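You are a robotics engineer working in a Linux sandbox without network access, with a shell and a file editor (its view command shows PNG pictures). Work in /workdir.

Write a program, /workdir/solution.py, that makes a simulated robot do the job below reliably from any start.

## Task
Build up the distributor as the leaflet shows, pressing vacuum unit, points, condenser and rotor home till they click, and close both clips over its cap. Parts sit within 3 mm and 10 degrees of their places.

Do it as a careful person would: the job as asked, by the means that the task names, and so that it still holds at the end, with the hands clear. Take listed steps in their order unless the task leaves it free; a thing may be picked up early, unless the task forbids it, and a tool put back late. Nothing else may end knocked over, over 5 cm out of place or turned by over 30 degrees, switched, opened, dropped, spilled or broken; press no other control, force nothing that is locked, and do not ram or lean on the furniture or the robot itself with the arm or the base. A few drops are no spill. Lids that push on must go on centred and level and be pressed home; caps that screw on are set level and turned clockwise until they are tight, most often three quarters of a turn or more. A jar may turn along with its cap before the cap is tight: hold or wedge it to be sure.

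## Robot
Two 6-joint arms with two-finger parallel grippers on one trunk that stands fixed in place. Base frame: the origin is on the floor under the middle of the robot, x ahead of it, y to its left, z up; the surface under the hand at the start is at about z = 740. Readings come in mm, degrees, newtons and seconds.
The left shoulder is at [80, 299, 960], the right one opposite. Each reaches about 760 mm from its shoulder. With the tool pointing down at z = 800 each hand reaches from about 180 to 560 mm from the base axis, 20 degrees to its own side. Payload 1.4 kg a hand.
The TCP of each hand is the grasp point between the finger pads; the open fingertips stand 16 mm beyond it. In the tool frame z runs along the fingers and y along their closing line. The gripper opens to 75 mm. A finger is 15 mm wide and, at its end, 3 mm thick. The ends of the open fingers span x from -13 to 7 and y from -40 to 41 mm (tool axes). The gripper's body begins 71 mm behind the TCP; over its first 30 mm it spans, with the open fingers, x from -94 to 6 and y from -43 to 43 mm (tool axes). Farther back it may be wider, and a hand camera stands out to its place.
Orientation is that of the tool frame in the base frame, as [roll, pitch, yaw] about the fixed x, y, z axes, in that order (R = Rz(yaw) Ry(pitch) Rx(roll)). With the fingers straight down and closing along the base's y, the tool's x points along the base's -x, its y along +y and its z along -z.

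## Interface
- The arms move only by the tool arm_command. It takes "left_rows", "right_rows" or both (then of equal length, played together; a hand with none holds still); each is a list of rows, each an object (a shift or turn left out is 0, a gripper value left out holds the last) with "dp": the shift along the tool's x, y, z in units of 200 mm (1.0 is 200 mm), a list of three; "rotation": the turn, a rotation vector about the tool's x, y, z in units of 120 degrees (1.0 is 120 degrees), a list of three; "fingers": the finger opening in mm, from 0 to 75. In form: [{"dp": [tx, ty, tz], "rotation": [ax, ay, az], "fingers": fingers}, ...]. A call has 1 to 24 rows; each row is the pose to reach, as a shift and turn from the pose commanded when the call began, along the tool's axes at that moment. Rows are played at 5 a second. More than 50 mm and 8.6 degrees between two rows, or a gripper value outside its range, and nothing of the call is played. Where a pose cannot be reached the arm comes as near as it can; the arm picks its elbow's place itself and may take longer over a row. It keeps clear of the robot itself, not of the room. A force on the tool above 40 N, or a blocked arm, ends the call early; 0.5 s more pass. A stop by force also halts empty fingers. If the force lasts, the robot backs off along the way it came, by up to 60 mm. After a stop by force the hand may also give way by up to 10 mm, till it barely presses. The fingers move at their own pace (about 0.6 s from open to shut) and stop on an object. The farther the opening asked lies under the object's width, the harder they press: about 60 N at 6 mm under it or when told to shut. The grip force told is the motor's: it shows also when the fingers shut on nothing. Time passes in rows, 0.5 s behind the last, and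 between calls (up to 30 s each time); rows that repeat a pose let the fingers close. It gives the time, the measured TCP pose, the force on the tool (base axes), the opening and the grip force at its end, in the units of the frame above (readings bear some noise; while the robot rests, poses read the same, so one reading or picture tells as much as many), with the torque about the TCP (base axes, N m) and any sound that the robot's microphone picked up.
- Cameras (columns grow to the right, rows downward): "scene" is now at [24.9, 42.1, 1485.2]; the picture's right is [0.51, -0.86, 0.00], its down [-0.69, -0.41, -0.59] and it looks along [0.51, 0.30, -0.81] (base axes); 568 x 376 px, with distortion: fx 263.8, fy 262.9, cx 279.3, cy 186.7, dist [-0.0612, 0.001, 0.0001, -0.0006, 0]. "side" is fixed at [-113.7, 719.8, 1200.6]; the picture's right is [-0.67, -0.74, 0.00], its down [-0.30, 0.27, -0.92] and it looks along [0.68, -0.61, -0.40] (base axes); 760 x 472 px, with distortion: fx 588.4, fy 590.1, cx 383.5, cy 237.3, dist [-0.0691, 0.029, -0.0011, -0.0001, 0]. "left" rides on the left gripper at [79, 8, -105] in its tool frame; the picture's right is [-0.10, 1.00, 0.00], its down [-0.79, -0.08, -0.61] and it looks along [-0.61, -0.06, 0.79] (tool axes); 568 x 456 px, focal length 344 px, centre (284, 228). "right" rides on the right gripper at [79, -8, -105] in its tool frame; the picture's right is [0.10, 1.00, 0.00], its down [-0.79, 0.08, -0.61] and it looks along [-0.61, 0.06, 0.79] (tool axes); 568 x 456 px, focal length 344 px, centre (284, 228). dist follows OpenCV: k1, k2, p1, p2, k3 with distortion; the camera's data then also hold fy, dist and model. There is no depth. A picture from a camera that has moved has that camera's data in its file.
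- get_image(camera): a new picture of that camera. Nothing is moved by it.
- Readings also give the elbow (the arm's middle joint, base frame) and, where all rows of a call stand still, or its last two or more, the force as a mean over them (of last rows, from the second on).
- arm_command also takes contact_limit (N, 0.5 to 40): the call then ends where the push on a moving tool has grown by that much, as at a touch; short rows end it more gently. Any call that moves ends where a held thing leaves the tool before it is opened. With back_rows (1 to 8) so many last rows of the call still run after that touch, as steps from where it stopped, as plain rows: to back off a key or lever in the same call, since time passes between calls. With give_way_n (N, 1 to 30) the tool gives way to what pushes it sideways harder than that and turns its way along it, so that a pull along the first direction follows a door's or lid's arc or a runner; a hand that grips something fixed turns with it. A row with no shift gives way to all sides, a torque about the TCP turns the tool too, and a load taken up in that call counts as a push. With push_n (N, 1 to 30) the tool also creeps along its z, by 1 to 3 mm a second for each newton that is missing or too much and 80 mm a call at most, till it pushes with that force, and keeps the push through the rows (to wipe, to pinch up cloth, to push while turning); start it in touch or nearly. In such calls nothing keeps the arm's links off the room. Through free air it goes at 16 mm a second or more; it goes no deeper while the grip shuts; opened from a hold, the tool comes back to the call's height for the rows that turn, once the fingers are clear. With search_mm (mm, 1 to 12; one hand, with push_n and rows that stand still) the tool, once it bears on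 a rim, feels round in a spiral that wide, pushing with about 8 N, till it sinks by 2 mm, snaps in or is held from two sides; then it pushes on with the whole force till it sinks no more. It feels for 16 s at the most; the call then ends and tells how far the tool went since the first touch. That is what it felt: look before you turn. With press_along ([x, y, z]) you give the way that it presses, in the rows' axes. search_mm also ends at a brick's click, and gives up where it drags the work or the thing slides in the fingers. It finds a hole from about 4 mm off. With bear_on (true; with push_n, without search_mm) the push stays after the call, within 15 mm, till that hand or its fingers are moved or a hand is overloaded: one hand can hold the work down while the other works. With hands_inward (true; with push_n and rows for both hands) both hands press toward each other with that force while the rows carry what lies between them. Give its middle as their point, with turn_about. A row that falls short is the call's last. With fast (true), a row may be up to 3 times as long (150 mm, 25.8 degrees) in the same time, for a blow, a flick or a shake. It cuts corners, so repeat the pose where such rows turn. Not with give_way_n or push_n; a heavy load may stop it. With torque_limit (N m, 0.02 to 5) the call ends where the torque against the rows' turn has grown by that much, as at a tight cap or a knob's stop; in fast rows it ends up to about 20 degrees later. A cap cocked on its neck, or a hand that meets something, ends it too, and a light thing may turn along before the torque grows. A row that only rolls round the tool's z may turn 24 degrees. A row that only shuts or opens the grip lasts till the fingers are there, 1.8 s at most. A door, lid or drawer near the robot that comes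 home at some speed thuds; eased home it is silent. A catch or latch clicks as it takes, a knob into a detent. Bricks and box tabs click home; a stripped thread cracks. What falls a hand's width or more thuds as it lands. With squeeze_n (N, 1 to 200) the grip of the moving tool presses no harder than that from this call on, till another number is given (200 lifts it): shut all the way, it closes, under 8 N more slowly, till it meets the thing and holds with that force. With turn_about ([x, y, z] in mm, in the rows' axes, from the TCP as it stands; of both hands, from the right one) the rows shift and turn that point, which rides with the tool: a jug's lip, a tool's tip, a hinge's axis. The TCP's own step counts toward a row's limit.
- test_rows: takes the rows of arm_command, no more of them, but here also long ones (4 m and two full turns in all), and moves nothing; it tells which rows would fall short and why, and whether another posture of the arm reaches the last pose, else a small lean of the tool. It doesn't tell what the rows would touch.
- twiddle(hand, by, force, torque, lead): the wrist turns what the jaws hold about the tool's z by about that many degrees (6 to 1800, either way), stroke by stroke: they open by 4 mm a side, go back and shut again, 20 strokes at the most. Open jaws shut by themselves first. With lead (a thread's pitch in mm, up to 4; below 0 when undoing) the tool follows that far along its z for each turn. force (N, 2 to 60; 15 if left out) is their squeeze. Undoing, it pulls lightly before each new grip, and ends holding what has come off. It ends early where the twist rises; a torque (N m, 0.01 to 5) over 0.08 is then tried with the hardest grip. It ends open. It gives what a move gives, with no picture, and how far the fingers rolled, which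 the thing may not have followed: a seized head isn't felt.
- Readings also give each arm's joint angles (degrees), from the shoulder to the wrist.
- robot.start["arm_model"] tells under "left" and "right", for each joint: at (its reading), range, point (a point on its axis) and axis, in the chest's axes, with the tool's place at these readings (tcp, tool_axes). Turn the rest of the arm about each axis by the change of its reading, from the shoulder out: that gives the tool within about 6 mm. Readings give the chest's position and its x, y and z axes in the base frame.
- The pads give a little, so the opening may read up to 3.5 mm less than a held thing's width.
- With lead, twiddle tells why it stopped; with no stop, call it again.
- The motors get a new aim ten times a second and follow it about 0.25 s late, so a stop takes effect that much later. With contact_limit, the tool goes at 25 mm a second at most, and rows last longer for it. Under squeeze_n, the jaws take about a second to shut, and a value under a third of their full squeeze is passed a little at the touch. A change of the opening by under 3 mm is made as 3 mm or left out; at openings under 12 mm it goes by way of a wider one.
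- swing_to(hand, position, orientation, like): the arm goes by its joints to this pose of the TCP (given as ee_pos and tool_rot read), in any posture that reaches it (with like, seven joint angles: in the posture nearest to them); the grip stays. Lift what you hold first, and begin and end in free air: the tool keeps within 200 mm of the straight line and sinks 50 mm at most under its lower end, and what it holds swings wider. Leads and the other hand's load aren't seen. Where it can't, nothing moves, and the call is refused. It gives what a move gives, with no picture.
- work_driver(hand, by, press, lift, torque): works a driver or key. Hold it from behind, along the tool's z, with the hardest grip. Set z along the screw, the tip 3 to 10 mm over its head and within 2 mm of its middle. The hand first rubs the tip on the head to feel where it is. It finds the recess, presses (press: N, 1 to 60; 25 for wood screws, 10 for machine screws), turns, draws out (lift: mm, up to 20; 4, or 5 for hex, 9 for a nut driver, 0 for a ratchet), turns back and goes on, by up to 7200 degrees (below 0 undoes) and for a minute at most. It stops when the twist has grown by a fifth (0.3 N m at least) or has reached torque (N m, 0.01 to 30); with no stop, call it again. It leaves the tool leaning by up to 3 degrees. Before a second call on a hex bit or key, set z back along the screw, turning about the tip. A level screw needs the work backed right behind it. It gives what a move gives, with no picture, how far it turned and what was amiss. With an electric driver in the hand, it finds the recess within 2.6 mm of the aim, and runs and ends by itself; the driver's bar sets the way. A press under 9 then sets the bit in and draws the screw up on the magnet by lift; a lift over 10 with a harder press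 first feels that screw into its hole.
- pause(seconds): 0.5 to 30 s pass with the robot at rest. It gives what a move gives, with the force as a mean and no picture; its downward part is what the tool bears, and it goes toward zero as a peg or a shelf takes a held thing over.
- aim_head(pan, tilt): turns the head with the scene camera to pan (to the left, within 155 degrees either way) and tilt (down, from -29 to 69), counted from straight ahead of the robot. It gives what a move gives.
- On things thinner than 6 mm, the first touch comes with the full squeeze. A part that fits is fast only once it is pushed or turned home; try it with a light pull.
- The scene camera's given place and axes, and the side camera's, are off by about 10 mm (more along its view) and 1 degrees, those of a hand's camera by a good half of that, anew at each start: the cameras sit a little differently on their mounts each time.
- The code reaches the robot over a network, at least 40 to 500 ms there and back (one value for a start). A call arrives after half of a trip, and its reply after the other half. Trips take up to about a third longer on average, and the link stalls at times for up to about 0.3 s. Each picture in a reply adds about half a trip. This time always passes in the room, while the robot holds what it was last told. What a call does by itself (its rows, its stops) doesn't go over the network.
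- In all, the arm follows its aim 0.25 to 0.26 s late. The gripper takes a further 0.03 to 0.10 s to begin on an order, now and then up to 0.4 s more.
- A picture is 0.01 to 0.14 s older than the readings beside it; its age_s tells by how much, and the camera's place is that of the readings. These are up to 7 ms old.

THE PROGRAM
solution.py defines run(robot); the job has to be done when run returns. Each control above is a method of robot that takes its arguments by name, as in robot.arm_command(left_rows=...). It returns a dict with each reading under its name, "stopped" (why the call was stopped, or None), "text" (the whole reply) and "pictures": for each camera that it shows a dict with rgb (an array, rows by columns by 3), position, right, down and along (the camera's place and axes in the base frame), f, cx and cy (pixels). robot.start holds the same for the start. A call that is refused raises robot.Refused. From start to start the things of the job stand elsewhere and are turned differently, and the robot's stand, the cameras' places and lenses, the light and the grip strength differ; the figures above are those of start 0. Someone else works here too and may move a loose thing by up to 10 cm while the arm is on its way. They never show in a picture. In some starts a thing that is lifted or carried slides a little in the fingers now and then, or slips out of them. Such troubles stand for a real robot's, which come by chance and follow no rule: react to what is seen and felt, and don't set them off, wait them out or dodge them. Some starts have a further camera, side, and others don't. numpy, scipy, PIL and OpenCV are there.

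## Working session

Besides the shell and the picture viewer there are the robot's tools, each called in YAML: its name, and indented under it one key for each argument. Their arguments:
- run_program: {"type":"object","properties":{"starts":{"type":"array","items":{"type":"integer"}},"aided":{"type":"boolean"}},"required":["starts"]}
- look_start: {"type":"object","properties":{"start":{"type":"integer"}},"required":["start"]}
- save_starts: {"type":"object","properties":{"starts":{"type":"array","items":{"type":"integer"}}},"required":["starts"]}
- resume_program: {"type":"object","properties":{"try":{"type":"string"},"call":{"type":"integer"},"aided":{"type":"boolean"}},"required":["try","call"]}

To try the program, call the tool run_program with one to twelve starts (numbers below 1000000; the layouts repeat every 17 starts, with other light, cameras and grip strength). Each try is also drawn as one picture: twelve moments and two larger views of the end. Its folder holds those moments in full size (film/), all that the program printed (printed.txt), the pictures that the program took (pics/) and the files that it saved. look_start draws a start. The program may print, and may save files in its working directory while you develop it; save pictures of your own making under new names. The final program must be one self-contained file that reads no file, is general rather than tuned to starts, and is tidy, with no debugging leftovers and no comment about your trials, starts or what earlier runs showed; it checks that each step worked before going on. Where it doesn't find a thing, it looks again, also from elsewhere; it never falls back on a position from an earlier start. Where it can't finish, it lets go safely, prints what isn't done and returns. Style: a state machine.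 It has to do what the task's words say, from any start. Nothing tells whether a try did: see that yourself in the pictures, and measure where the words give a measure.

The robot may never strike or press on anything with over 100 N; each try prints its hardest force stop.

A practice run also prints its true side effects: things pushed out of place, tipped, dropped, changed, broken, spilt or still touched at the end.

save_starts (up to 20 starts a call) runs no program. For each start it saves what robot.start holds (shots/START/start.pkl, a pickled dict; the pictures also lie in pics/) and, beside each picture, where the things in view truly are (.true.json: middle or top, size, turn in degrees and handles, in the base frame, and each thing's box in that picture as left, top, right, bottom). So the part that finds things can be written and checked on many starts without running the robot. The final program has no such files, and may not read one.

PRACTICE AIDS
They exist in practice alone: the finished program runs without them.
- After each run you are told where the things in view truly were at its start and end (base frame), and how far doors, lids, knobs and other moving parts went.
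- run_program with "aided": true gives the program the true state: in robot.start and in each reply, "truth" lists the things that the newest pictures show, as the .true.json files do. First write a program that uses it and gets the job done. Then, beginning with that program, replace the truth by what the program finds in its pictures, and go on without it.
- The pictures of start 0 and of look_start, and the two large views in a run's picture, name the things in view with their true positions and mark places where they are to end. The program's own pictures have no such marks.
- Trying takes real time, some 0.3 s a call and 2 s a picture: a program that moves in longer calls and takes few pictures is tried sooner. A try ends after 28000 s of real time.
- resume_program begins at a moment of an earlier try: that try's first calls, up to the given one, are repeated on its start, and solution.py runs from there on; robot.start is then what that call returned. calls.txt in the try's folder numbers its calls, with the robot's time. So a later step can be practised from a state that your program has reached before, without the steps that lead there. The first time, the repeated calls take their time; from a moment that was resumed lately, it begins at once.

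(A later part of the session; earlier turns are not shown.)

run_program:
  starts: [212,213,214,215,216,217,218,219,220,221,222,224]

```text
start 212: the program ran to its end; ended at 1133 s after 516 calls; force stops 0; side effects: none; picture: runs/061_start212/film.png
truly, at the start (base frame, mm): breaker plate middle [483.0, 243.0, 749.0], turned -45.0 degrees; distributor shaft middle [368.0, -78.0, 763.0], turned -125.0 degrees; advance weight middle [525.0, 6.0, 744.0], turned 177.0 degrees; advance weight middle [238.0, -88.0, 744.0], turned -144.0 degrees; distributor cap middle [337.0, -260.0, 790.0], turned -148.0 degrees; vacuum unit middle [283.0, 139.0, 763.0], turned -67.0 degrees; breaker points middle [327.0, 246.0, 747.0], turned -44.0 degrees; condenser middle [426.0, 469.0, 748.0], turned -103.0 degrees; rotor middle [526.0, -152.0, 749.0], turned 150.0 degrees; left spring clip middle [413.0, 156.0, 812.0], turned to 75.0 degrees (shut 0.0, open 75.0); right spring clip middle [413.0, -6.0, 812.0], turned to 75.0 degrees (shut 0.0, open 75.0); distributor leaflet middle [677.0, 75.0, 873.0], turned -90.0 degrees
truly, at the end (base frame, mm): breaker plate middle [409.0, 75.0, 823.0], turned -88.0 degrees; distributor shaft middle [413.0, 75.0, 821.0], turned 88.0 degrees; advance weight middle [423.0, 61.0, 850.0], turned -93.0 degrees; advance weight middle [403.0, 88.0, 851.0], turned 87.0 degrees; distributor cap middle [413.0, 76.0, 868.0], turned -90.0 degrees; vacuum unit middle [351.0, 75.0, 794.0], turned 90.0 degrees; breaker points middle [412.0, 101.0, 826.0], turned -89.0 degrees; condenser middle [414.0, 49.0, 826.0], turned -88.0 degrees; brass thrust washer middle [298.0, -535.0, 744.0], turned -90.0 degrees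; zinc anode middle [298.0, -610.0, 747.0], turned -90.0 degrees; jerky middle [308.0, 630.0, 750.0], turned 0.0 degrees; new propeller middle [423.0, -600.0, 757.0], turned -90.0 degrees; left spring clip middle [413.0, 131.0, 832.0], turned to -0.0 degrees (shut 0.0, open 75.0); smoked cheese middle [463.0, 630.0, 751.0], turned 0.0 degrees; green gift box inner wall middle [373.0, 744.0, 741.0], turned to -0.0 degrees (shut 90.0, open 0.0)
truly, parts that move: left spring clip turns from 0 (shut) to 75 (open) degrees: 75 at the start, -0 to 75 on the way, -0 at the end; right spring clip turns from 0 (shut) to 75 (open) degrees: 75 at the start, -0 to 75 on the way, 0 at the end; green gift box inner wall turns from 90 (shut) to 0 (open) degrees: -0 at the start, -0 to -0 on the way, -0 at the end; green gift box wall top turns from 90 (shut) to 0 (open) degrees: -0 at the start, -0 to -0 on the way, -0 at the end
Setback: the vacuum unit is no longer where it was
Setback: the left arm was stopped: stopped in row 4 (left hand): the held thing left the tool; the commanded pose is now the measured one
The distributor is built up and both clips are closed.

start 213: the program ran to its end; ended at 1653 s after 672 calls; force stops 3, the hardest at 53 N; side effects: none; picture: runs/061_start213/film.png
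truly, at the start (base frame, mm): breaker plate middle [618.0, 75.0, 749.0], turned -171.0 degrees; distributor shaft middle [496.0, 262.0, 787.0], turned 164.0 degrees; advance weight middle [290.0, 121.0, 744.0], turned -88.0 degrees; advance weight middle [338.0, -113.0, 744.0], turned -5.0 degrees; distributor cap middle [377.0, 27.0, 790.0], turned -80.0 degrees; vacuum unit middle [326.0, 190.0, 763.0], turned -101.0 degrees; breaker points middle [644.0, 190.0, 747.0], turned 119.0 degrees; condenser middle [412.0, 210.0, 748.0], turned 140.0 degrees; rotor middle [511.0, -217.0, 749.0], turned -53.0 degrees; left spring clip middle [513.0, 206.0, 812.0], turned to 75.0 degrees (shut 0.0, open 75.0); right spring clip middle [513.0, 44.0, 812.0], turned to 75.0 degrees (shut 0.0, open 75.0)
truly, at the end (base frame, mm): breaker plate middle [509.0, 125.0, 823.0], turned -89.0 degrees; distributor shaft middle [513.0, 125.0, 821.0], turned -86.0 degrees; advance weight middle [501.0, 138.0, 851.0], turned 92.0 degrees; advance weight middle [524.0, 113.0, 850.0], turned -83.0 degrees; distributor cap middle [513.0, 125.0, 868.0], turned -90.0 degrees; vacuum unit middle [451.0, 125.0, 794.0], turned -90.0 degrees; breaker points middle [513.0, 151.0, 826.0], turned -90.0 degrees; condenser middle [514.0, 99.0, 826.0], turned 91.0 degrees; rotor middle [513.0, 116.0, 867.0], turned -88.0 degrees; brass thrust washer middle [398.0, -485.0, 744.0], turned -90.0 degrees; zinc anode middle [398.0, -560.0, 747.0], turned -90.0 degrees; jerky middle [408.0, 680.0, 750.0], turned 0.0 degrees; new propeller middle [523.0, -550.0, 757.0], turned -90.0 degrees; left spring clip middle [513.0, 181.0, 832.0], turned to -0.0 degrees (shut 0.0, open 75.0)
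truly, parts that move: left spring clip turns from 0 (shut) to 75 (open) degrees: 75 at the start, -0 to 75 on the way, -0 at the end; right spring clip turns from 0 (shut) to 75 (open) degrees: 75 at the start, -0 to 75 on the way, 0 at the end; green gift box inner wall turns from 90 (shut) to 0 (open) degrees: -0 at the start, -0 to -0 on the way, -0 at the end; green gift box wall top turns from 90 (shut) to 0 (open) degrees: -0 at the start, -0 to -0 on the way, -0 at the end
Setback: the vacuum unit does not click
Setback: the left arm was stopped: stopped in row 11 (left hand): the force on the tool passed its limit at 52 N (the readings are from after the stop); the commanded pose is now the measured one
Setback: the left arm was stopped: stopped in row 7 (left hand): the force on the tool passed its limit at 53 N (the readings are from after the stop); the commanded pose is now the measured one
Setback: the left arm was stopped: stopped in row 7 (left hand): the force on the tool passed its limit at 51 N (the readings are from after the stop); the commanded pose is now the measured one
Setback: the plate is not seen in the fingers
Setback: the points is not seen in the fingers
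Setback: the fingers do not get round the rotor
The distributor is built up and both clips are closed.

start 214: the program ran to its end; ended at 1097 s after 486 calls; force stops 0; side effects: none; picture: runs/061_start214/film.png
truly, at the start (base frame, mm): breaker plate middle [559.0, 441.0, 749.0], turned 165.0 degrees; distributor shaft middle [457.0, -134.0, 762.0], turned 163.0 degrees; advance weight middle [518.0, 189.0, 744.0], turned 113.0 degrees; advance weight middle [414.0, 85.0, 744.0], turned 102.0 degrees; distributor cap middle [602.0, -257.0, 790.0], turned 15.0 degrees; vacuum unit middle [341.0, 195.0, 763.0], turned -92.0 degrees; breaker points middle [574.0, 325.0, 747.0], turned -82.0 degrees; condenser middle [526.0, 255.0, 748.0], turned 32.0 degrees; rotor middle [341.0, 129.0, 749.0], turned 150.0 degrees; left spring clip middle [513.0, 157.0, 812.0], turned to 75.0 degrees (shut 0.0, open 75.0); right spring clip middle [513.0, -6.0, 812.0], turned to 75.0 degrees (shut 0.0, open 75.0)
truly, at the end (base frame, mm): breaker plate middle [509.0, 75.0, 823.0], turned -90.0 degrees; distributor shaft middle [513.0, 76.0, 821.0], turned 88.0 degrees; advance weight middle [503.0, 90.0, 850.0], turned 86.0 degrees; advance weight middle [523.0, 62.0, 850.0], turned -90.0 degrees; distributor cap middle [513.0, 75.0, 868.0], turned 90.0 degrees; vacuum unit middle [451.0, 75.0, 794.0], turned -90.0 degrees; breaker points middle [513.0, 101.0, 826.0], turned -91.0 degrees; condenser middle [513.0, 49.0, 826.0], turned -90.0 degrees; rotor middle [513.0, 67.0, 867.0], turned -90.0 degrees; brass thrust washer middle [398.0, -535.0, 744.0], turned -90.0 degrees; zinc anode middle [398.0, -610.0, 747.0], turned -90.0 degrees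; jerky middle [408.0, 630.0, 750.0], turned 0.0 degrees; new propeller middle [523.0, -600.0, 757.0], turned -90.0 degrees; left spring clip middle [513.0, 132.0, 832.0], turned to 0.0 degrees (shut 0.0, open 75.0)
truly, parts that move: left spring clip turns from 0 (shut) to 75 (open) degrees: 75 at the start, -0 to 75 on the way, 0 at the end; right spring clip turns from 0 (shut) to 75 (open) degrees: 75 at the start, -0 to 75 on the way, 0 at the end; green gift box inner wall turns from 90 (shut) to 0 (open) degrees: -0 at the start, -0 to -0 on the way, -0 at the end; green gift box wall top turns from 90 (shut) to 0 (open) degrees: -0 at the start, -0 to -0 on the way, -0 at the end
The distributor is built up and both clips are closed.

start 215: the program ran to its end; ended at 1060 s after 460 calls; force stops 0; side effects: none; picture: runs/061_start215/film.png
truly, at the start (base frame, mm): breaker plate middle [397.0, 152.0, 749.0], turned 83.0 degrees; distributor shaft middle [570.0, 138.0, 780.0], turned -180.0 degrees; advance weight middle [484.0, 26.0, 744.0], turned -133.0 degrees; advance weight middle [341.0, -31.0, 744.0], turned -91.0 degrees; distributor cap middle [538.0, -101.0, 790.0], turned -77.0 degrees; vacuum unit middle [401.0, 251.0, 763.0], turned -114.0 degrees; breaker points middle [515.0, 494.0, 747.0], turned -66.0 degrees; condenser middle [440.0, 357.0, 748.0], turned -89.0 degrees; rotor middle [363.0, 52.0, 749.0], turned -9.0 degrees; left spring clip middle [513.0, 307.0, 812.0], turned to 75.0 degrees (shut 0.0, open 75.0); right spring clip middle [513.0, 144.0, 812.0], turned to 75.0 degrees (shut 0.0, open 75.0); brass thrust washer middle [398.0, -385.0, 744.0], turned -90.0 degrees
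truly, at the end (base frame, mm): breaker plate middle [509.0, 225.0, 823.0], turned -90.0 degrees; distributor shaft middle [513.0, 226.0, 821.0], turned -87.0 degrees; advance weight middle [525.0, 212.0, 850.0], turned -89.0 degrees; advance weight middle [501.0, 239.0, 851.0], turned 90.0 degrees; distributor cap middle [513.0, 225.0, 868.0], turned 90.0 degrees; vacuum unit middle [451.0, 225.0, 794.0], turned -90.0 degrees; breaker points middle [513.0, 251.0, 826.0], turned -91.0 degrees; condenser middle [513.0, 199.0, 826.0], turned -91.0 degrees; rotor middle [513.0, 217.0, 867.0], turned -88.0 degrees; zinc anode middle [398.0, -460.0, 747.0], turned -90.0 degrees; brass thrust washer middle [398.0, -385.0, 744.0], turned -90.0 degrees; left spring clip middle [513.0, 282.0, 832.0], turned to -0.0 degrees (shut 0.0, open 75.0); new propeller middle [523.0, -450.0, 757.0], turned -90.0 degrees; right spring clip middle [513.0, 169.0, 832.0], turned to 0.0 degrees (shut 0.0, open 75.0)
truly, parts that move: left spring clip turns from 0 (shut) to 75 (open) degrees: 75 at the start, -0 to 75 on the way, -0 at the end; right spring clip turns from 0 (shut) to 75 (open) degrees: 75 at the start, -0 to 75 on the way, 0 at the end; green gift box inner wall turns from 90 (shut) to 0 (open) degrees: -0 at the start, -0 to -0 on the way, -0 at the end
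The distributor is built up and both clips are closed.

start 216: the program ran to its end; ended at 1212 s after 494 calls; force stops 0; side effects: none; picture: runs/061_start216/film.png
truly, at the start (base frame, mm): breaker plate middle [269.0, 271.0, 749.0], turned -72.0 degrees; distributor shaft middle [279.0, 2.0, 762.0], turned 102.0 degrees; advance weight middle [287.0, -241.0, 744.0], turned 92.0 degrees; advance weight middle [305.0, -155.0, 744.0], turned 91.0 degrees; distributor cap middle [474.0, -291.0, 790.0], turned 168.0 degrees; vacuum unit middle [304.0, 149.0, 763.0], turned -118.0 degrees; breaker points middle [545.0, -34.0, 747.0], turned -167.0 degrees; condenser middle [553.0, 244.0, 748.0], turned 167.0 degrees; rotor middle [499.0, -49.0, 749.0], turned 125.0 degrees; right spring clip middle [413.0, -106.0, 812.0], turned to 75.0 degrees (shut 0.0, open 75.0); left spring clip middle [413.0, 57.0, 812.0], turned to 75.0 degrees (shut 0.0, open 75.0); distributor leaflet middle [672.0, -15.0, 873.0], turned -90.0 degrees
truly, at the end (base frame, mm): breaker plate middle [409.0, -25.0, 823.0], turned -88.0 degrees; distributor shaft middle [413.0, -25.0, 821.0], turned -86.0 degrees; advance weight middle [425.0, -39.0, 850.0], turned -89.0 degrees; advance weight middle [400.0, -12.0, 851.0], turned 92.0 degrees; distributor cap middle [413.0, -25.0, 868.0], turned 89.0 degrees; vacuum unit middle [352.0, -25.0, 794.0], turned -90.0 degrees; breaker points middle [412.0, 1.0, 826.0], turned -89.0 degrees; condenser middle [414.0, -51.0, 826.0], turned 91.0 degrees; rotor middle [413.0, -34.0, 867.0], turned -89.0 degrees; jerky middle [308.0, 530.0, 750.0], turned 0.0 degrees; brass thrust washer middle [298.0, -635.0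, 744.0], turned -90.0 degrees; smoked cheese middle [463.0, 530.0, 751.0], turned 0.0 degrees; green gift box inner wall middle [373.0, 644.0, 741.0], turned to -0.0 degrees (shut 90.0, open 0.0); green gift box left front ear middle [260.0, 704.0, 741.0], turned to -0.0 degrees (shut 90.0, open 0.0); zinc anode middle [298.0, -710.0, 747.0], turned -90.0 degrees; green gift box front wall middle [373.0, 703.0, 741.0], turned to -0.0 degrees (shut 90.0, open 0.0)
truly, parts that move: right spring clip turns from 0 (shut) to 75 (open) degrees: 75 at the start, 0 to 75 on the way, 0 at the end; left spring clip turns from 0 (shut) to 75 (open) degrees: 75 at the start, 0 to 75 on the way, 0 at the end; green gift box inner wall turns from 90 (shut) to 0 (open) degrees: -0 at the start, -0 to -0 on the way, -0 at the end; green gift box front wall turns from 90 (shut) to 0 (open) degrees: -0 at the start, -0 to -0 on the way, -0 at the end; green gift box wall top turns from 90 (shut) to 0 (open) degrees: -0 at the start, -0 to -0 on the way, -0 at the end; green gift box left front ear turns from 90 (shut) to 0 (open) degrees: -0 at the start, -0 to -0 on the way, -0 at the end
The distributor is built up and both clips are closed.

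start 217: the program ran to its end; ended at 1272 s after 550 calls; force stops 0; side effects: none; picture: runs/061_start217/film.png
truly, at the start (base frame, mm): breaker plate middle [545.0, 322.0, 749.0], turned 30.0 degrees; distributor shaft middle [407.0, -120.0, 762.0], turned 155.0 degrees; advance weight middle [519.0, -211.0, 744.0], turned -27.0 degrees; advance weight middle [544.0, 154.0, 744.0], turned -102.0 degrees; distributor cap middle [326.0, 33.0, 790.0], turned -175.0 degrees; vacuum unit middle [334.0, 169.0, 763.0], turned -80.0 degrees; breaker points middle [531.0, -4.0, 747.0], turned 124.0 degrees; condenser middle [379.0, 389.0, 748.0], turned 130.0 degrees; rotor middle [445.0, -292.0, 749.0], turned 40.0 degrees; brass thrust washer middle [348.0, -535.0, 744.0], turned -90.0 degrees; zinc anode middle [348.0, -610.0, 747.0], turned -90.0 degrees; jerky middle [358.0, 630.0, 750.0], turned 0.0 degrees; new propeller middle [473.0, -600.0, 757.0], turned -90.0 degrees; smoked cheese middle [513.0, 630.0, 751.0], turned 0.0 degrees; left spring clip middle [463.0, 156.0, 812.0], turned to 75.0 degrees (shut 0.0, open 75.0); green gift box inner wall middle [423.0, 744.0, 741.0], turned to -0.0 degrees (shut 90.0, open 0.0)
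truly, at the end (base frame, mm): breaker plate middle [459.0, 75.0, 823.0], turned -90.0 degrees; distributor shaft middle [463.0, 75.0, 821.0], turned 88.0 degrees; advance weight middle [474.0, 60.0, 850.0], turned -93.0 degrees; advance weight middle [453.0, 89.0, 851.0], turned 87.0 degrees; distributor cap middle [462.0, 75.0, 868.0], turned -90.0 degrees; vacuum unit middle [401.0, 75.0, 794.0], turned -90.0 degrees; breaker points middle [463.0, 101.0, 826.0], turned -90.0 degrees; condenser middle [463.0, 49.0, 826.0], turned 90.0 degrees; rotor middle [463.0, 66.0, 867.0], turned -91.0 degrees; brass thrust washer middle [348.0, -535.0, 744.0], turned -90.0 degrees; zinc anode middle [348.0, -610.0, 747.0], turned -90.0 degrees; jerky middle [358.0, 630.0, 750.0], turned 0.0 degrees; new propeller middle [473.0, -600.0, 757.0], turned -90.0 degrees; left spring clip middle [463.0, 131.0, 832.0], turned to -0.0 degrees (shut 0.0, open 75.0); smoked cheese middle [513.0, 630.0, 751.0], turned 0.0 degrees
truly, parts that move: left spring clip turns from 0 (shut) to 75 (open) degrees: 75 at the start, -0 to 75 on the way, -0 at the end; green gift box inner wall turns from 90 (shut) to 0 (open) degrees: -0 at the start, -0 to -0 on the way, -0 at the end; right spring clip turns from 0 (shut) to 75 (open) degrees: 75 at the start, -0 to 75 on the way, 0 at the end; green gift box wall top turns from 90 (shut) to 0 (open) degrees: -0 at the start, -0 to -0 on the way, -0 at the end
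The distributor is built up and both clips are closed.

start 218: the program ran to its end; ended at 1371 s after 602 calls; force stops 0; side effects: none; picture: runs/061_start218/film.png
truly, at the start (base frame, mm): breaker plate middle [658.0, -102.0, 749.0], turned 12.0 degrees; distributor shaft middle [287.0, -315.0, 762.0], turned 87.0 degrees; advance weight middle [238.0, -456.0, 744.0], turned 16.0 degrees; advance weight middle [336.0, -708.0, 744.0], turned 58.0 degrees; distributor cap middle [356.0, -520.0, 790.0], turned 125.0 degrees; vacuum unit middle [438.0, -144.0, 763.0], turned -126.0 degrees; breaker points middle [416.0, -64.0, 747.0], turned 172.0 degrees; condenser middle [542.0, -173.0, 748.0], turned -67.0 degrees; rotor middle [565.0, -247.0, 749.0], turned -54.0 degrees; right spring clip middle [429.0, -367.0, 812.0], turned to 75.0 degrees (shut 0.0, open 75.0); left spring clip middle [544.0, -252.0, 812.0], turned to 75.0 degrees (shut 0.0, open 75.0)
truly, at the end (base frame, mm): breaker plate middle [483.0, -307.0, 823.0], turned -134.0 degrees; distributor shaft middle [486.0, -310.0, 821.0], turned -134.0 degrees; advance weight middle [485.0, -327.0, 850.0], turned -135.0 degrees; advance weight middle [487.0, -292.0, 851.0], turned 45.0 degrees; distributor cap middle [487.0, -310.0, 868.0], turned 45.0 degrees; vacuum unit middle [443.0, -266.0, 794.0], turned -135.0 degrees; breaker points middle [504.0, -291.0, 826.0], turned -134.0 degrees; condenser middle [468.0, -328.0, 826.0], turned 46.0 degrees; rotor middle [480.0, -316.0, 867.0], turned -134.0 degrees; right spring clip middle [447.0, -350.0, 832.0], turned to 0.0 degrees (shut 0.0, open 75.0); left spring clip middle [526.0, -270.0, 832.0], turned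 to -0.0 degrees (shut 0.0, open 75.0); brass thrust washer middle [-26.0, -660.0, 744.0], turned -135.0 degrees
truly, parts that move: right spring clip turns from 0 (shut) to 75 (open) degrees: 75 at the start, -0 to 75 on the way, 0 at the end; left spring clip turns from 0 (shut) to 75 (open) degrees: 75 at the start, -0 to 75 on the way, -0 at the end; green gift box inner wall turns from 90 (shut) to 0 (open) degrees: -0 at the start, -0 to -0 on the way, -0 at the end; green gift box wall top turns from 90 (shut) to 0 (open) degrees: -0 at the start, -0 to -0 on the way, -0 at the end
Setback: the condenser does not click
Setback: the right arm was stopped: stopped in row 9 (right hand): the held thing left the tool; the commanded pose is now the measured one
Setback: the right arm was stopped: stopped in row 8 (right hand): the held thing left the tool; the commanded pose is now the measured one
The distributor is built up and both clips are closed.

start 219: the program ran to its end; ended at 1443 s after 621 calls; force stops 0; side effects: none; picture: runs/061_start219/film.png
truly, at the start (base frame, mm): breaker plate middle [413.0, 510.0, 749.0], turned 29.0 degrees; distributor shaft middle [399.0, 50.0, 762.0], turned 161.0 degrees; advance weight middle [491.0, -8.0, 744.0], turned 160.0 degrees; advance weight middle [329.0, -85.0, 744.0], turned 110.0 degrees; distributor cap middle [558.0, -204.0, 790.0], turned 17.0 degrees; vacuum unit middle [380.0, 178.0, 763.0], turned -104.0 degrees; breaker points middle [571.0, 234.0, 747.0], turned -50.0 degrees; condenser middle [452.0, 367.0, 748.0], turned -106.0 degrees; rotor middle [571.0, -101.0, 749.0], turned 42.0 degrees; left spring clip middle [513.0, 206.0, 812.0], turned to 75.0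 degrees (shut 0.0, open 75.0); right spring clip middle [513.0, 44.0, 812.0], turned to 75.0 degrees (shut 0.0, open 75.0)
truly, at the end (base frame, mm): breaker plate middle [509.0, 125.0, 823.0], turned -88.0 degrees; distributor shaft middle [513.0, 125.0, 821.0], turned 89.0 degrees; advance weight middle [523.0, 112.0, 850.0], turned -87.0 degrees; advance weight middle [502.0, 139.0, 850.0], turned 88.0 degrees; distributor cap middle [513.0, 125.0, 868.0], turned 90.0 degrees; vacuum unit middle [451.0, 125.0, 794.0], turned -90.0 degrees; breaker points middle [512.0, 151.0, 826.0], turned -89.0 degrees; condenser middle [514.0, 99.0, 826.0], turned 91.0 degrees; rotor middle [513.0, 116.0, 867.0], turned -90.0 degrees; brass thrust washer middle [398.0, -485.0, 744.0], turned -90.0 degrees; zinc anode middle [398.0, -560.0, 747.0], turned -90.0 degrees; jerky middle [408.0, 680.0, 750.0], turned 0.0 degrees; new propeller middle [523.0, -550.0, 757.0], turned -90.0 degrees; left spring clip middle [513.0, 181.0, 832.0], turned to -0.0 degrees (shut 0.0, open 75.0)
truly, parts that move: left spring clip turns from 0 (shut) to 75 (open) degrees: 75 at the start, -0 to 75 on the way, -0 at the end; right spring clip turns from 0 (shut) to 75 (open) degrees: 75 at the start, -0 to 75 on the way, 0 at the end; green gift box inner wall turns from 90 (shut) to 0 (open) degrees: -0 at the start, -0 to -0 on the way, -0 at the end; green gift box wall top turns from 90 (shut) to 0 (open) degrees: -0 at the start, -0 to -0 on the way, -0 at the end
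Setback: the right arm was stopped: stopped in row 17 (right hand): the held thing left the tool; the commanded pose is now the measured one
The distributor is built up and both clips are closed.

start 220: the program ran to its end; ended at 1181 s after 514 calls; force stops 0; side effects: none; picture: runs/061_start220/film.png
truly, at the start (base frame, mm): breaker plate middle [603.0, 518.0, 749.0], turned 104.0 degrees; distributor shaft middle [463.0, 11.0, 762.0], turned -94.0 degrees; advance weight middle [411.0, 104.0, 744.0], turned -4.0 degrees; advance weight middle [343.0, -40.0, 744.0], turned -26.0 degrees; distributor cap middle [558.0, -148.0, 790.0], turned -157.0 degrees; vacuum unit middle [375.0, 366.0, 763.0], turned -58.0 degrees; breaker points middle [458.0, 544.0, 747.0], turned 74.0 degrees; condenser middle [361.0, 441.0, 748.0], turned 54.0 degrees; rotor middle [331.0, 95.0, 749.0], turned 14.0 degrees; brass thrust washer middle [398.0, -435.0, 744.0], turned -90.0 degrees; zinc anode middle [398.0, -510.0, 747.0], turned -90.0 degrees; new propeller middle [523.0, -500.0, 757.0], turned -90.0 degrees; left spring clip middle [513.0, 256.0, 812.0], turned to 75.0 degrees (shut 0.0, open 75.0); right spring clip middle [513.0, 94.0, 812.0], turned to 75.0 degrees (shut 0.0, open 75.0)
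truly, at the end (base frame, mm): breaker plate middle [509.0, 175.0, 823.0], turned -90.0 degrees; distributor shaft middle [513.0, 175.0, 821.0], turned -88.0 degrees; advance weight middle [525.0, 162.0, 850.0], turned -88.0 degrees; advance weight middle [501.0, 188.0, 851.0], turned 88.0 degrees; distributor cap middle [514.0, 175.0, 868.0], turned -90.0 degrees; vacuum unit middle [451.0, 175.0, 794.0], turned -90.0 degrees; breaker points middle [513.0, 201.0, 826.0], turned -91.0 degrees; condenser middle [513.0, 149.0, 826.0], turned 89.0 degrees; rotor middle [513.0, 166.0, 867.0], turned -89.0 degrees; brass thrust washer middle [398.0, -435.0, 744.0], turned -90.0 degrees; zinc anode middle [398.0, -510.0, 747.0], turned -90.0 degrees; left spring clip middle [513.0, 231.0, 832.0], turned to -0.0 degrees (shut 0.0, open 75.0); new propeller middle [523.0, -500.0, 757.0], turned -90.0 degrees; jerky middle [408.0, 730.0, 750.0], turned 0.0 degrees
truly, parts that move: left spring clip turns from 0 (shut) to 75 (open) degrees: 75 at the start, -0 to 75 on the way, -0 at the end; right spring clip turns from 0 (shut) to 75 (open) degrees: 75 at the start, -0 to 75 on the way, 0 at the end; green gift box inner wall turns from 90 (shut) to 0 (open) degrees: -0 at the start, -0 to -0 on the way, -0 at the end; green gift box wall top turns from 90 (shut) to 0 (open) degrees: -0 at the start, -0 to -0 on the way, -0 at the end
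Setback: the condenser is not between the fingers
The distributor is built up and both clips are closed.

start 221: the program ran to its end; ended at 1249 s after 525 calls; force stops 0; side effects: none; picture: runs/061_start221/film.png
truly, at the start (base frame, mm): breaker plate middle [429.0, 418.0, 749.0], turned 0.0 degrees; distributor shaft middle [379.0, 137.0, 762.0], turned 63.0 degrees; advance weight middle [577.0, 300.0, 744.0], turned -10.0 degrees; advance weight middle [571.0, 90.0, 744.0], turned -10.0 degrees; distributor cap middle [418.0, -71.0, 790.0], turned -145.0 degrees; vacuum unit middle [373.0, 313.0, 763.0], turned -110.0 degrees; breaker points middle [519.0, 464.0, 747.0], turned 4.0 degrees; condenser middle [306.0, 320.0, 748.0], turned 35.0 degrees; rotor middle [441.0, 41.0, 749.0], turned 94.0 degrees; brass thrust washer middle [398.0, -435.0, 744.0], turned -90.0 degrees; zinc anode middle [398.0, -510.0, 747.0], turned -90.0 degrees; left spring clip middle [513.0, 256.0, 812.0], turned to 75.0 degrees (shut 0.0, open 75.0); new propeller middle [523.0, -500.0, 757.0], turned -90.0 degrees; right spring clip middle [513.0, 94.0, 812.0], turned to 75.0 degrees (shut 0.0, open 75.0)
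truly, at the end (base frame, mm): breaker plate middle [509.0, 175.0, 823.0], turned -90.0 degrees; distributor shaft middle [513.0, 175.0, 821.0], turned 95.0 degrees; advance weight middle [501.0, 188.0, 851.0], turned 92.0 degrees; distributor cap middle [513.0, 176.0, 868.0], turned -90.0 degrees; vacuum unit middle [451.0, 175.0, 794.0], turned -90.0 degrees; breaker points middle [513.0, 201.0, 826.0], turned -91.0 degrees; condenser middle [513.0, 149.0, 826.0], turned 89.0 degrees; rotor middle [513.0, 166.0, 867.0], turned -89.0 degrees; brass thrust washer middle [398.0, -435.0, 744.0], turned -90.0 degrees; zinc anode middle [398.0, -510.0, 747.0], turned -90.0 degrees; new propeller middle [523.0, -500.0, 757.0], turned -90.0 degrees; left spring clip middle [513.0, 231.0, 832.0], turned to -0.0 degrees (shut 0.0, open 75.0)
truly, parts that move: left spring clip turns from 0 (shut) to 75 (open) degrees: 75 at the start, -0 to 75 on the way, -0 at the end; right spring clip turns from 0 (shut) to 75 (open) degrees: 75 at the start, -0 to 75 on the way, -0 at the end; green gift box inner wall turns from 90 (shut) to 0 (open) degrees: -0 at the start, -0 to -0 on the way, -0 at the end
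Setback: the fingers do not get round the weight
Setback: the fingers do not get round the weight
Setback: the fingers do not get round the weight
Setback: the fingers do not get round the weight
Setback: the fingers did not close on the weight as they should
The distributor is built up and both clips are closed.

start 222: the program ran to its end; ended at 1236 s after 508 calls; force stops 0; side effects: none; picture: runs/061_start222/film.png
truly, at the start (base frame, mm): breaker plate middle [619.0, 206.0, 749.0], turned -92.0 degrees; distributor shaft middle [433.0, 30.0, 762.0], turned -88.0 degrees; advance weight middle [599.0, 395.0, 744.0], turned -115.0 degrees; advance weight middle [544.0, 66.0, 744.0], turned 132.0 degrees; distributor cap middle [444.0, -189.0, 790.0], turned -174.0 degrees; vacuum unit middle [321.0, 315.0, 763.0], turned -98.0 degrees; breaker points middle [427.0, 166.0, 747.0], turned -8.0 degrees; condenser middle [465.0, 346.0, 748.0], turned -9.0 degrees; rotor middle [371.0, 137.0, 749.0], turned -162.0 degrees; brass thrust washer middle [398.0, -435.0, 744.0], turned -90.0 degrees; left spring clip middle [513.0, 256.0, 812.0], turned to 75.0 degrees (shut 0.0, open 75.0); zinc anode middle [398.0, -510.0, 747.0], turned -90.0 degrees; new propeller middle [523.0, -500.0, 757.0], turned -90.0 degrees; right spring clip middle [513.0, 94.0, 812.0], turned to 75.0 degrees (shut 0.0, open 75.0)
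truly, at the end (base frame, mm): breaker plate middle [509.0, 175.0, 823.0], turned -90.0 degrees; distributor shaft middle [513.0, 175.0, 821.0], turned 93.0 degrees; advance weight middle [501.0, 189.0, 850.0], turned 88.0 degrees; advance weight middle [525.0, 162.0, 850.0], turned -89.0 degrees; distributor cap middle [513.0, 175.0, 868.0], turned -90.0 degrees; vacuum unit middle [451.0, 175.0, 794.0], turned -90.0 degrees; breaker points middle [513.0, 201.0, 826.0], turned -90.0 degrees; condenser middle [513.0, 149.0, 826.0], turned -90.0 degrees; rotor middle [513.0, 166.0, 867.0], turned -89.0 degrees; brass thrust washer middle [398.0, -435.0, 744.0], turned -90.0 degrees; zinc anode middle [398.0, -510.0, 747.0], turned -90.0 degrees; left spring clip middle [513.0, 231.0, 832.0], turned to 0.0 degrees (shut 0.0, open 75.0); new propeller middle [523.0, -500.0, 757.0], turned -90.0 degrees
truly, parts that move: left spring clip turns from 0 (shut) to 75 (open) degrees: 75 at the start, -0 to 75 on the way, 0 at the end; right spring clip turns from 0 (shut) to 75 (open) degrees: 75 at the start, -0 to 75 on the way, 0 at the end; green gift box inner wall turns from 90 (shut) to 0 (open) degrees: -0 at the start, -0 to -0 on the way, -0 at the end
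The distributor is built up and both clips are closed.

start 224: the program ran to its end; ended at 1351 s after 511 calls; force stops 0; side effects: none; picture: runs/061_start224/film.png
truly, at the start (base frame, mm): breaker plate middle [328.0, -244.0, 749.0], turned 73.0 degrees; distributor shaft middle [380.0, -463.0, 762.0], turned -88.0 degrees; advance weight middle [552.0, -394.0, 744.0], turned -153.0 degrees; advance weight middle [417.0, -291.0, 744.0], turned 76.0 degrees; distributor cap middle [221.0, -477.0, 790.0], turned -105.0 degrees; vacuum unit middle [496.0, -79.0, 763.0], turned -117.0 degrees; breaker points middle [724.0, -183.0, 747.0], turned -75.0 degrees; condenser middle [694.0, -261.0, 748.0], turned -20.0 degrees; rotor middle [275.0, -608.0, 749.0], turned -27.0 degrees; right spring clip middle [429.0, -367.0, 812.0], turned to 75.0 degrees (shut 0.0, open 75.0); left spring clip middle [544.0, -252.0, 812.0], turned to 75.0 degrees (shut 0.0, open 75.0); distributor leaflet middle [641.0, -518.0, 873.0], turned -135.0 degrees
truly, at the end (base frame, mm): breaker plate middle [483.0, -307.0, 823.0], turned -134.0 degrees; distributor shaft middle [487.0, -310.0, 821.0], turned 45.0 degrees; advance weight middle [488.0, -293.0, 851.0], turned 45.0 degrees; advance weight middle [485.0, -328.0, 850.0], turned -136.0 degrees; distributor cap middle [486.0, -310.0, 868.0], turned -135.0 degrees; vacuum unit middle [443.0, -266.0, 794.0], turned -135.0 degrees; breaker points middle [504.0, -291.0, 826.0], turned -134.0 degrees; condenser middle [468.0, -329.0, 826.0], turned 46.0 degrees; rotor middle [480.0, -316.0, 867.0], turned -135.0 degrees; right spring clip middle [447.0, -350.0, 832.0], turned to 0.0 degrees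 (shut 0.0, open 75.0); left spring clip middle [526.0, -270.0, 832.0], turned to -0.0 degrees (shut 0.0, open 75.0); brass thrust washer middle [-26.0, -660.0, 744.0], turned -135.0 degrees
truly, parts that move: right spring clip turns from 0 (shut) to 75 (open) degrees: 75 at the start, -0 to 75 on the way, 0 at the end; left spring clip turns from 0 (shut) to 75 (open) degrees: 75 at the start, -0 to 75 on the way, -0 at the end; green gift box inner wall turns from 90 (shut) to 0 (open) degrees: -0 at the start, -0 to -0 on the way, -0 at the end
The distributor is built up and both clips are closed.
```

```bash
cd /workdir && cmp solution.py sol_061.py && wc solution.py && ls runs | tail -15 && ls runs/061_start212 runs/061_start212/film && cat runs/061_start212/printed.txt | tail -30 && cat runs/061_start221/printed.txt | tail -30 && cat runs/061_start213/printed.txt | tail -30
```

```text
  2625  15596 133137 solution.py
059_start204
059_start210
060_start210
061_start212
061_start213
061_start214
061_start215
061_start216
061_start217
061_start218
061_start219
061_start220
061_start221
061_start222
061_start224
runs/061_start212:
calls.txt
film
film.png
pics
printed.txt
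solution.py

runs/061_start212/film:
00_0s.png
01_49s.png
02_97s.png
03_144s.png
04_208s.png
05_258s.png
06_364s.png
07_452s.png
08_637s.png
09_882s.png
10_979s.png
11_1133s.png
Setback: the vacuum unit is no longer where it was
Setback: the left arm was stopped: stopped in row 4 (left hand): the held thing left the tool; the commanded pose is now the measured one
The distributor is built up and both clips are closed.
Setback: the fingers do not get round the weight
Setback: the fingers do not get round the weight
Setback: the fingers do not get round the weight
Setback: the fingers do not get round the weight
Setback: the fingers did not close on the weight as they should
The distributor is built up and both clips are closed.
Setback: the vacuum unit does not click
Setback: the left arm was stopped: stopped in row 11 (left hand): the force on the tool passed its limit at 52 N (the readings are from after the stop); the commanded pose is now the measured one
Setback: the left arm was stopped: stopped in row 7 (left hand): the force on the tool passed its limit at 53 N (the readings are from after the stop); the commanded pose is now the measured one
Setback: the left arm was stopped: stopped in row 7 (left hand): the force on the tool passed its limit at 51 N (the readings are from after the stop); the commanded pose is now the measured one
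Setback: the plate is not seen in the fingers
Setback: the points is not seen in the fingers
Setback: the fingers do not get round the rotor
The distributor is built up and both clips are closed.
```

View /workdir/runs/061_start212/film.png

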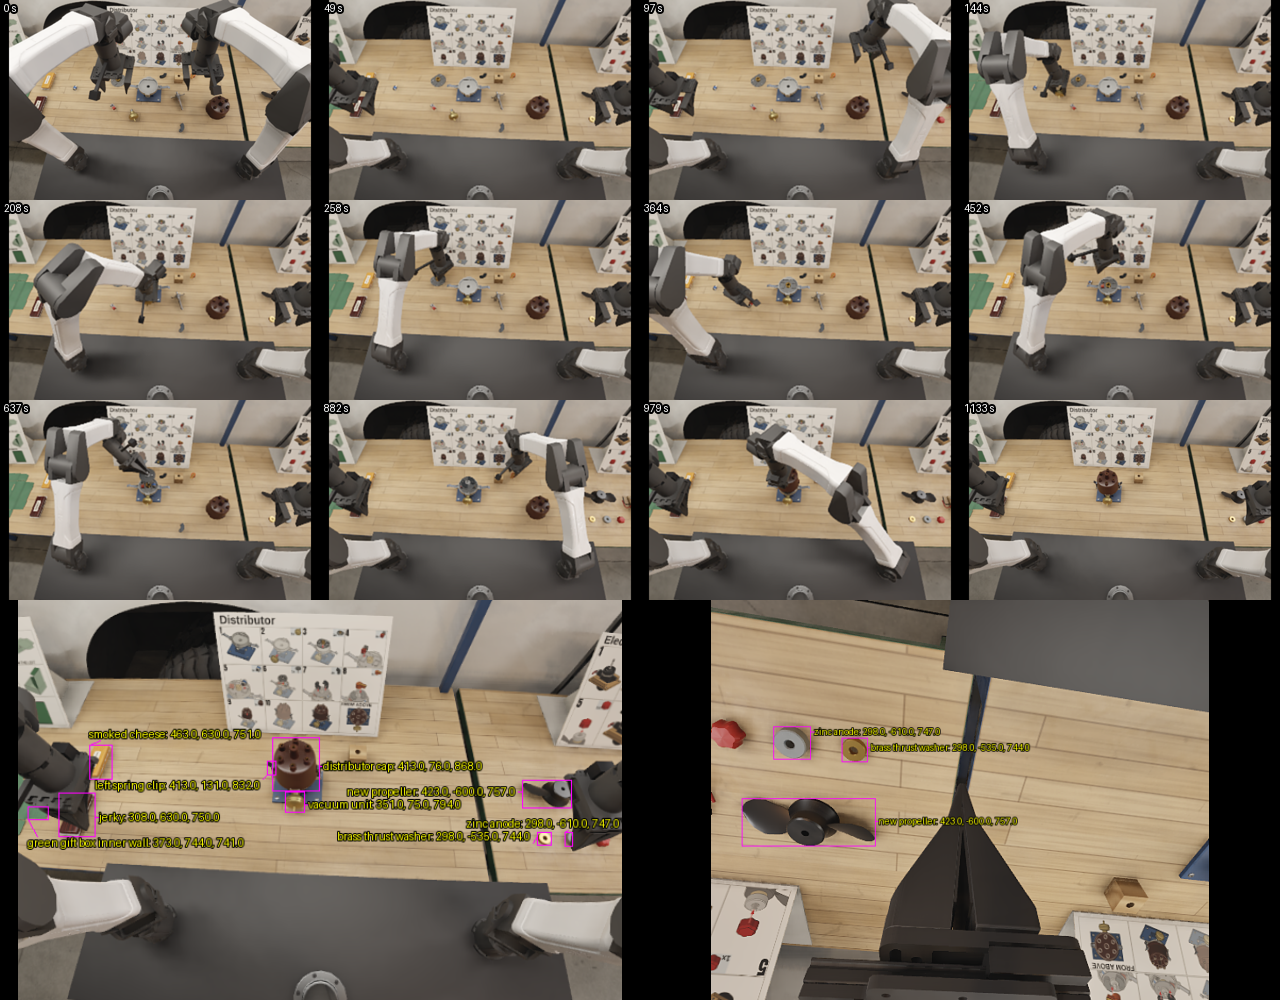

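View /workdir/runs/061_start221/film.png

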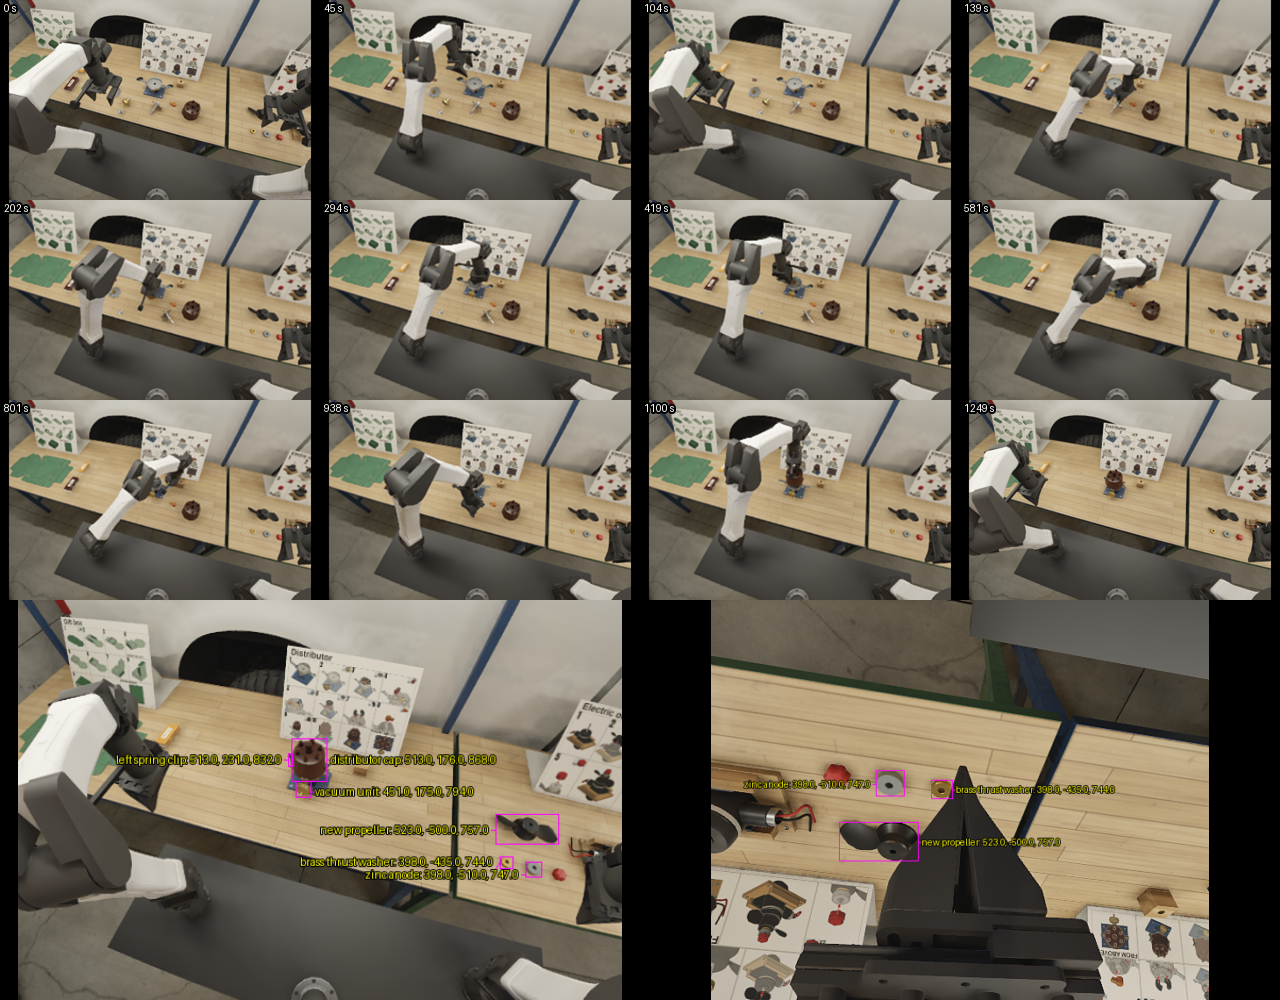

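View /workdir/runs/061_start213/film.png

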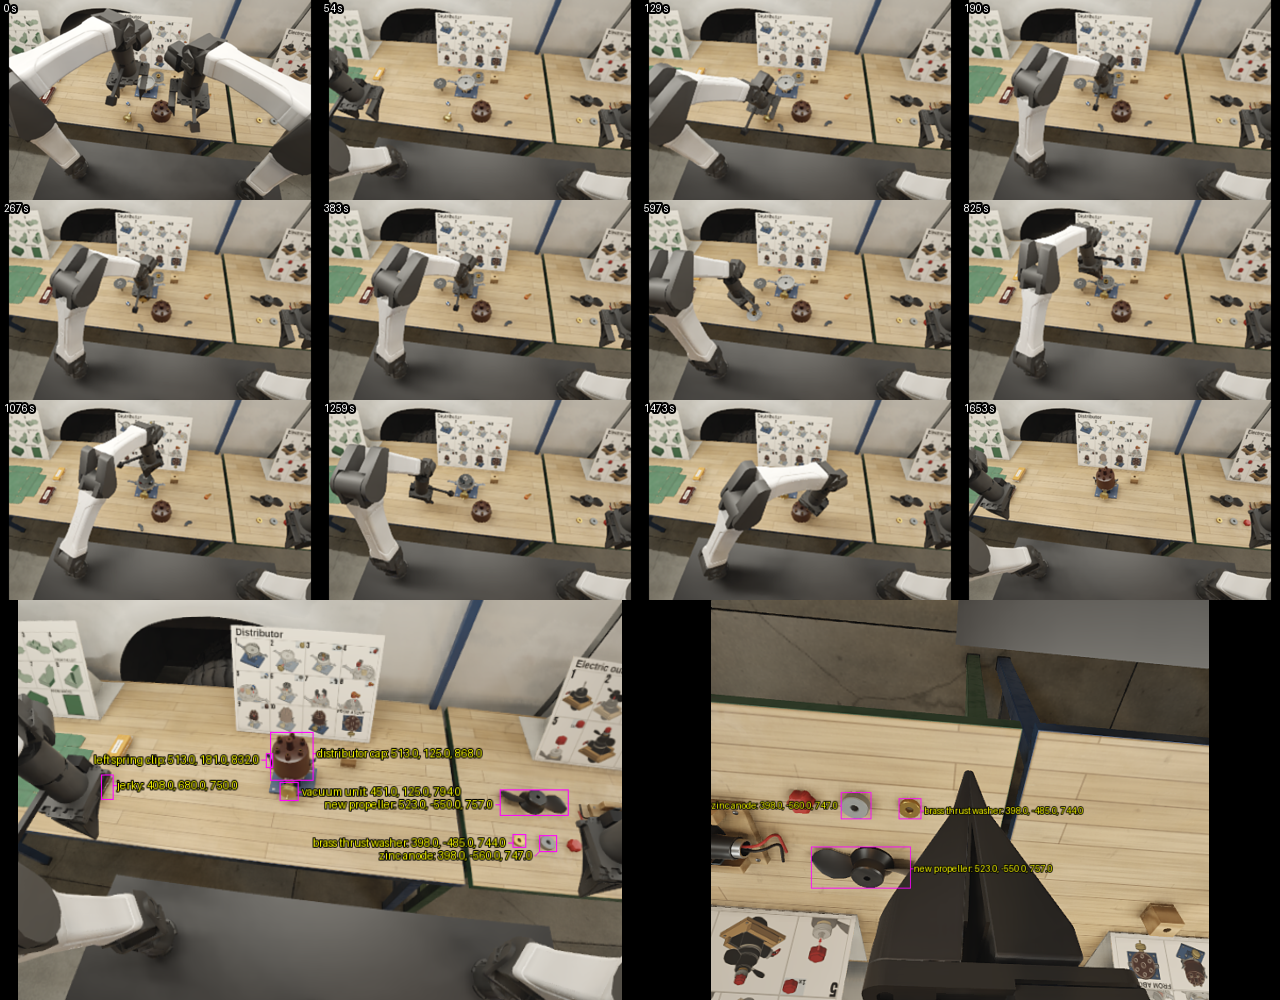

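```bash
cd /workdir && ls runs/061_start212/pics | grep png | tail -40; echo; ls runs/061_start221/pics | grep png | wc -l; echo; head -90 runs/061_start213/calls.txt | cut -c1-200
```

```text
351_left.png
358_left.png
361_left.png
367_left.png
370_left.png
372_left.png
381_left.png
385_left.png
387_left.png
392_left.png
398_left.png
400_left.png
402_left.png
410_left.png
413_left.png
419_left.png
421_left.png
428_left.png
431_left.png
433_left.png
441_left.png
447_left.png
453_right.png
456_right.png
465_right.png
468_right.png
470_right.png
477_right.png
490_right.png
493_right.png
495_right.png
501_right.png
504_right.png
506_right.png
513_right.png
516_right.png
521_right.png
528_left.png
549_right.png
566_right.png

111

1 1.6 s swing_to
2 3.4 s swing_to
3 4.5 s swing_to
4 9.3 s arm_command
5 9.7 s get_image
6 17.0 s arm_command
7 17.3 s get_image
8 25.9 s arm_command
9 27.7 s arm_command
10 27.9 s get_image
11 36.2 s arm_command
12 38.3 s arm_command
13 38.6 s get_image
14 46.6 s arm_command
15 46.8 s get_image
16 54.0 s arm_command
17 55.0 s swing_to
18 60.1 s arm_command
19 60.4 s get_image
20 66.8 s arm_command
21 67.1 s get_image
22 75.2 s arm_command
23 77.6 s arm_command
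24 77.9 s get_image
25 84.9 s arm_command
26 85.2 s get_image
27 113.9 s arm_command
28 114.9 s swing_to
29 118.1 s arm_command
30 118.4 s get_image
31 129.4 s arm_command
32 131.2 s arm_command
33 131.5 s get_image
34 135.2 s arm_command
35 135.6 s get_image
36 138.2 s arm_command
37 140.2 s arm_command
38 142.0 s arm_command
39 144.3 s arm_command
40 146.3 s arm_command
41 146.7 s get_image
42 151.0 s arm_command
43 151.4 s get_image
44 154.1 s arm_command
45 154.4 s get_image
46 157.0 s arm_command
47 158.8 s arm_command
48 161.8 s arm_command
49 167.0 s arm_command
50 167.3 s get_image
51 169.9 s arm_command
52 175.2 s arm_command
53 178.9 s arm_command
54 182.8 s arm_command
55 186.7 s arm_command
56 190.5 s arm_command
57 195.4 s arm_command
58 198.1 s arm_command
59 199.2 s swing_to
60 201.6 s arm_command
61 201.9 s get_image
62 205.0 s arm_command
63 205.3 s get_image
64 207.8 s arm_command
65 209.2 s arm_command
66 210.8 s arm_command
67 214.2 s arm_command
68 219.4 s arm_command
69 219.7 s get_image
70 222.4 s arm_command
71 227.5 s arm_command
72 230.0 s arm_command
73 231.0 s swing_to
74 233.4 s arm_command
75 233.7 s get_image
76 236.9 s arm_command
77 237.2 s get_image
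78 239.7 s arm_command
79 241.3 s arm_command
80 244.5 s arm_command
81 249.5 s arm_command
82 249.8 s get_image
83 252.4 s arm_command
84 257.6 s arm_command
85 260.1 s arm_command
86 261.1 s swing_to
87 263.5 s arm_command
88 263.8 s get_image
89 267.1 s arm_command
90 267.4 s get_image
```

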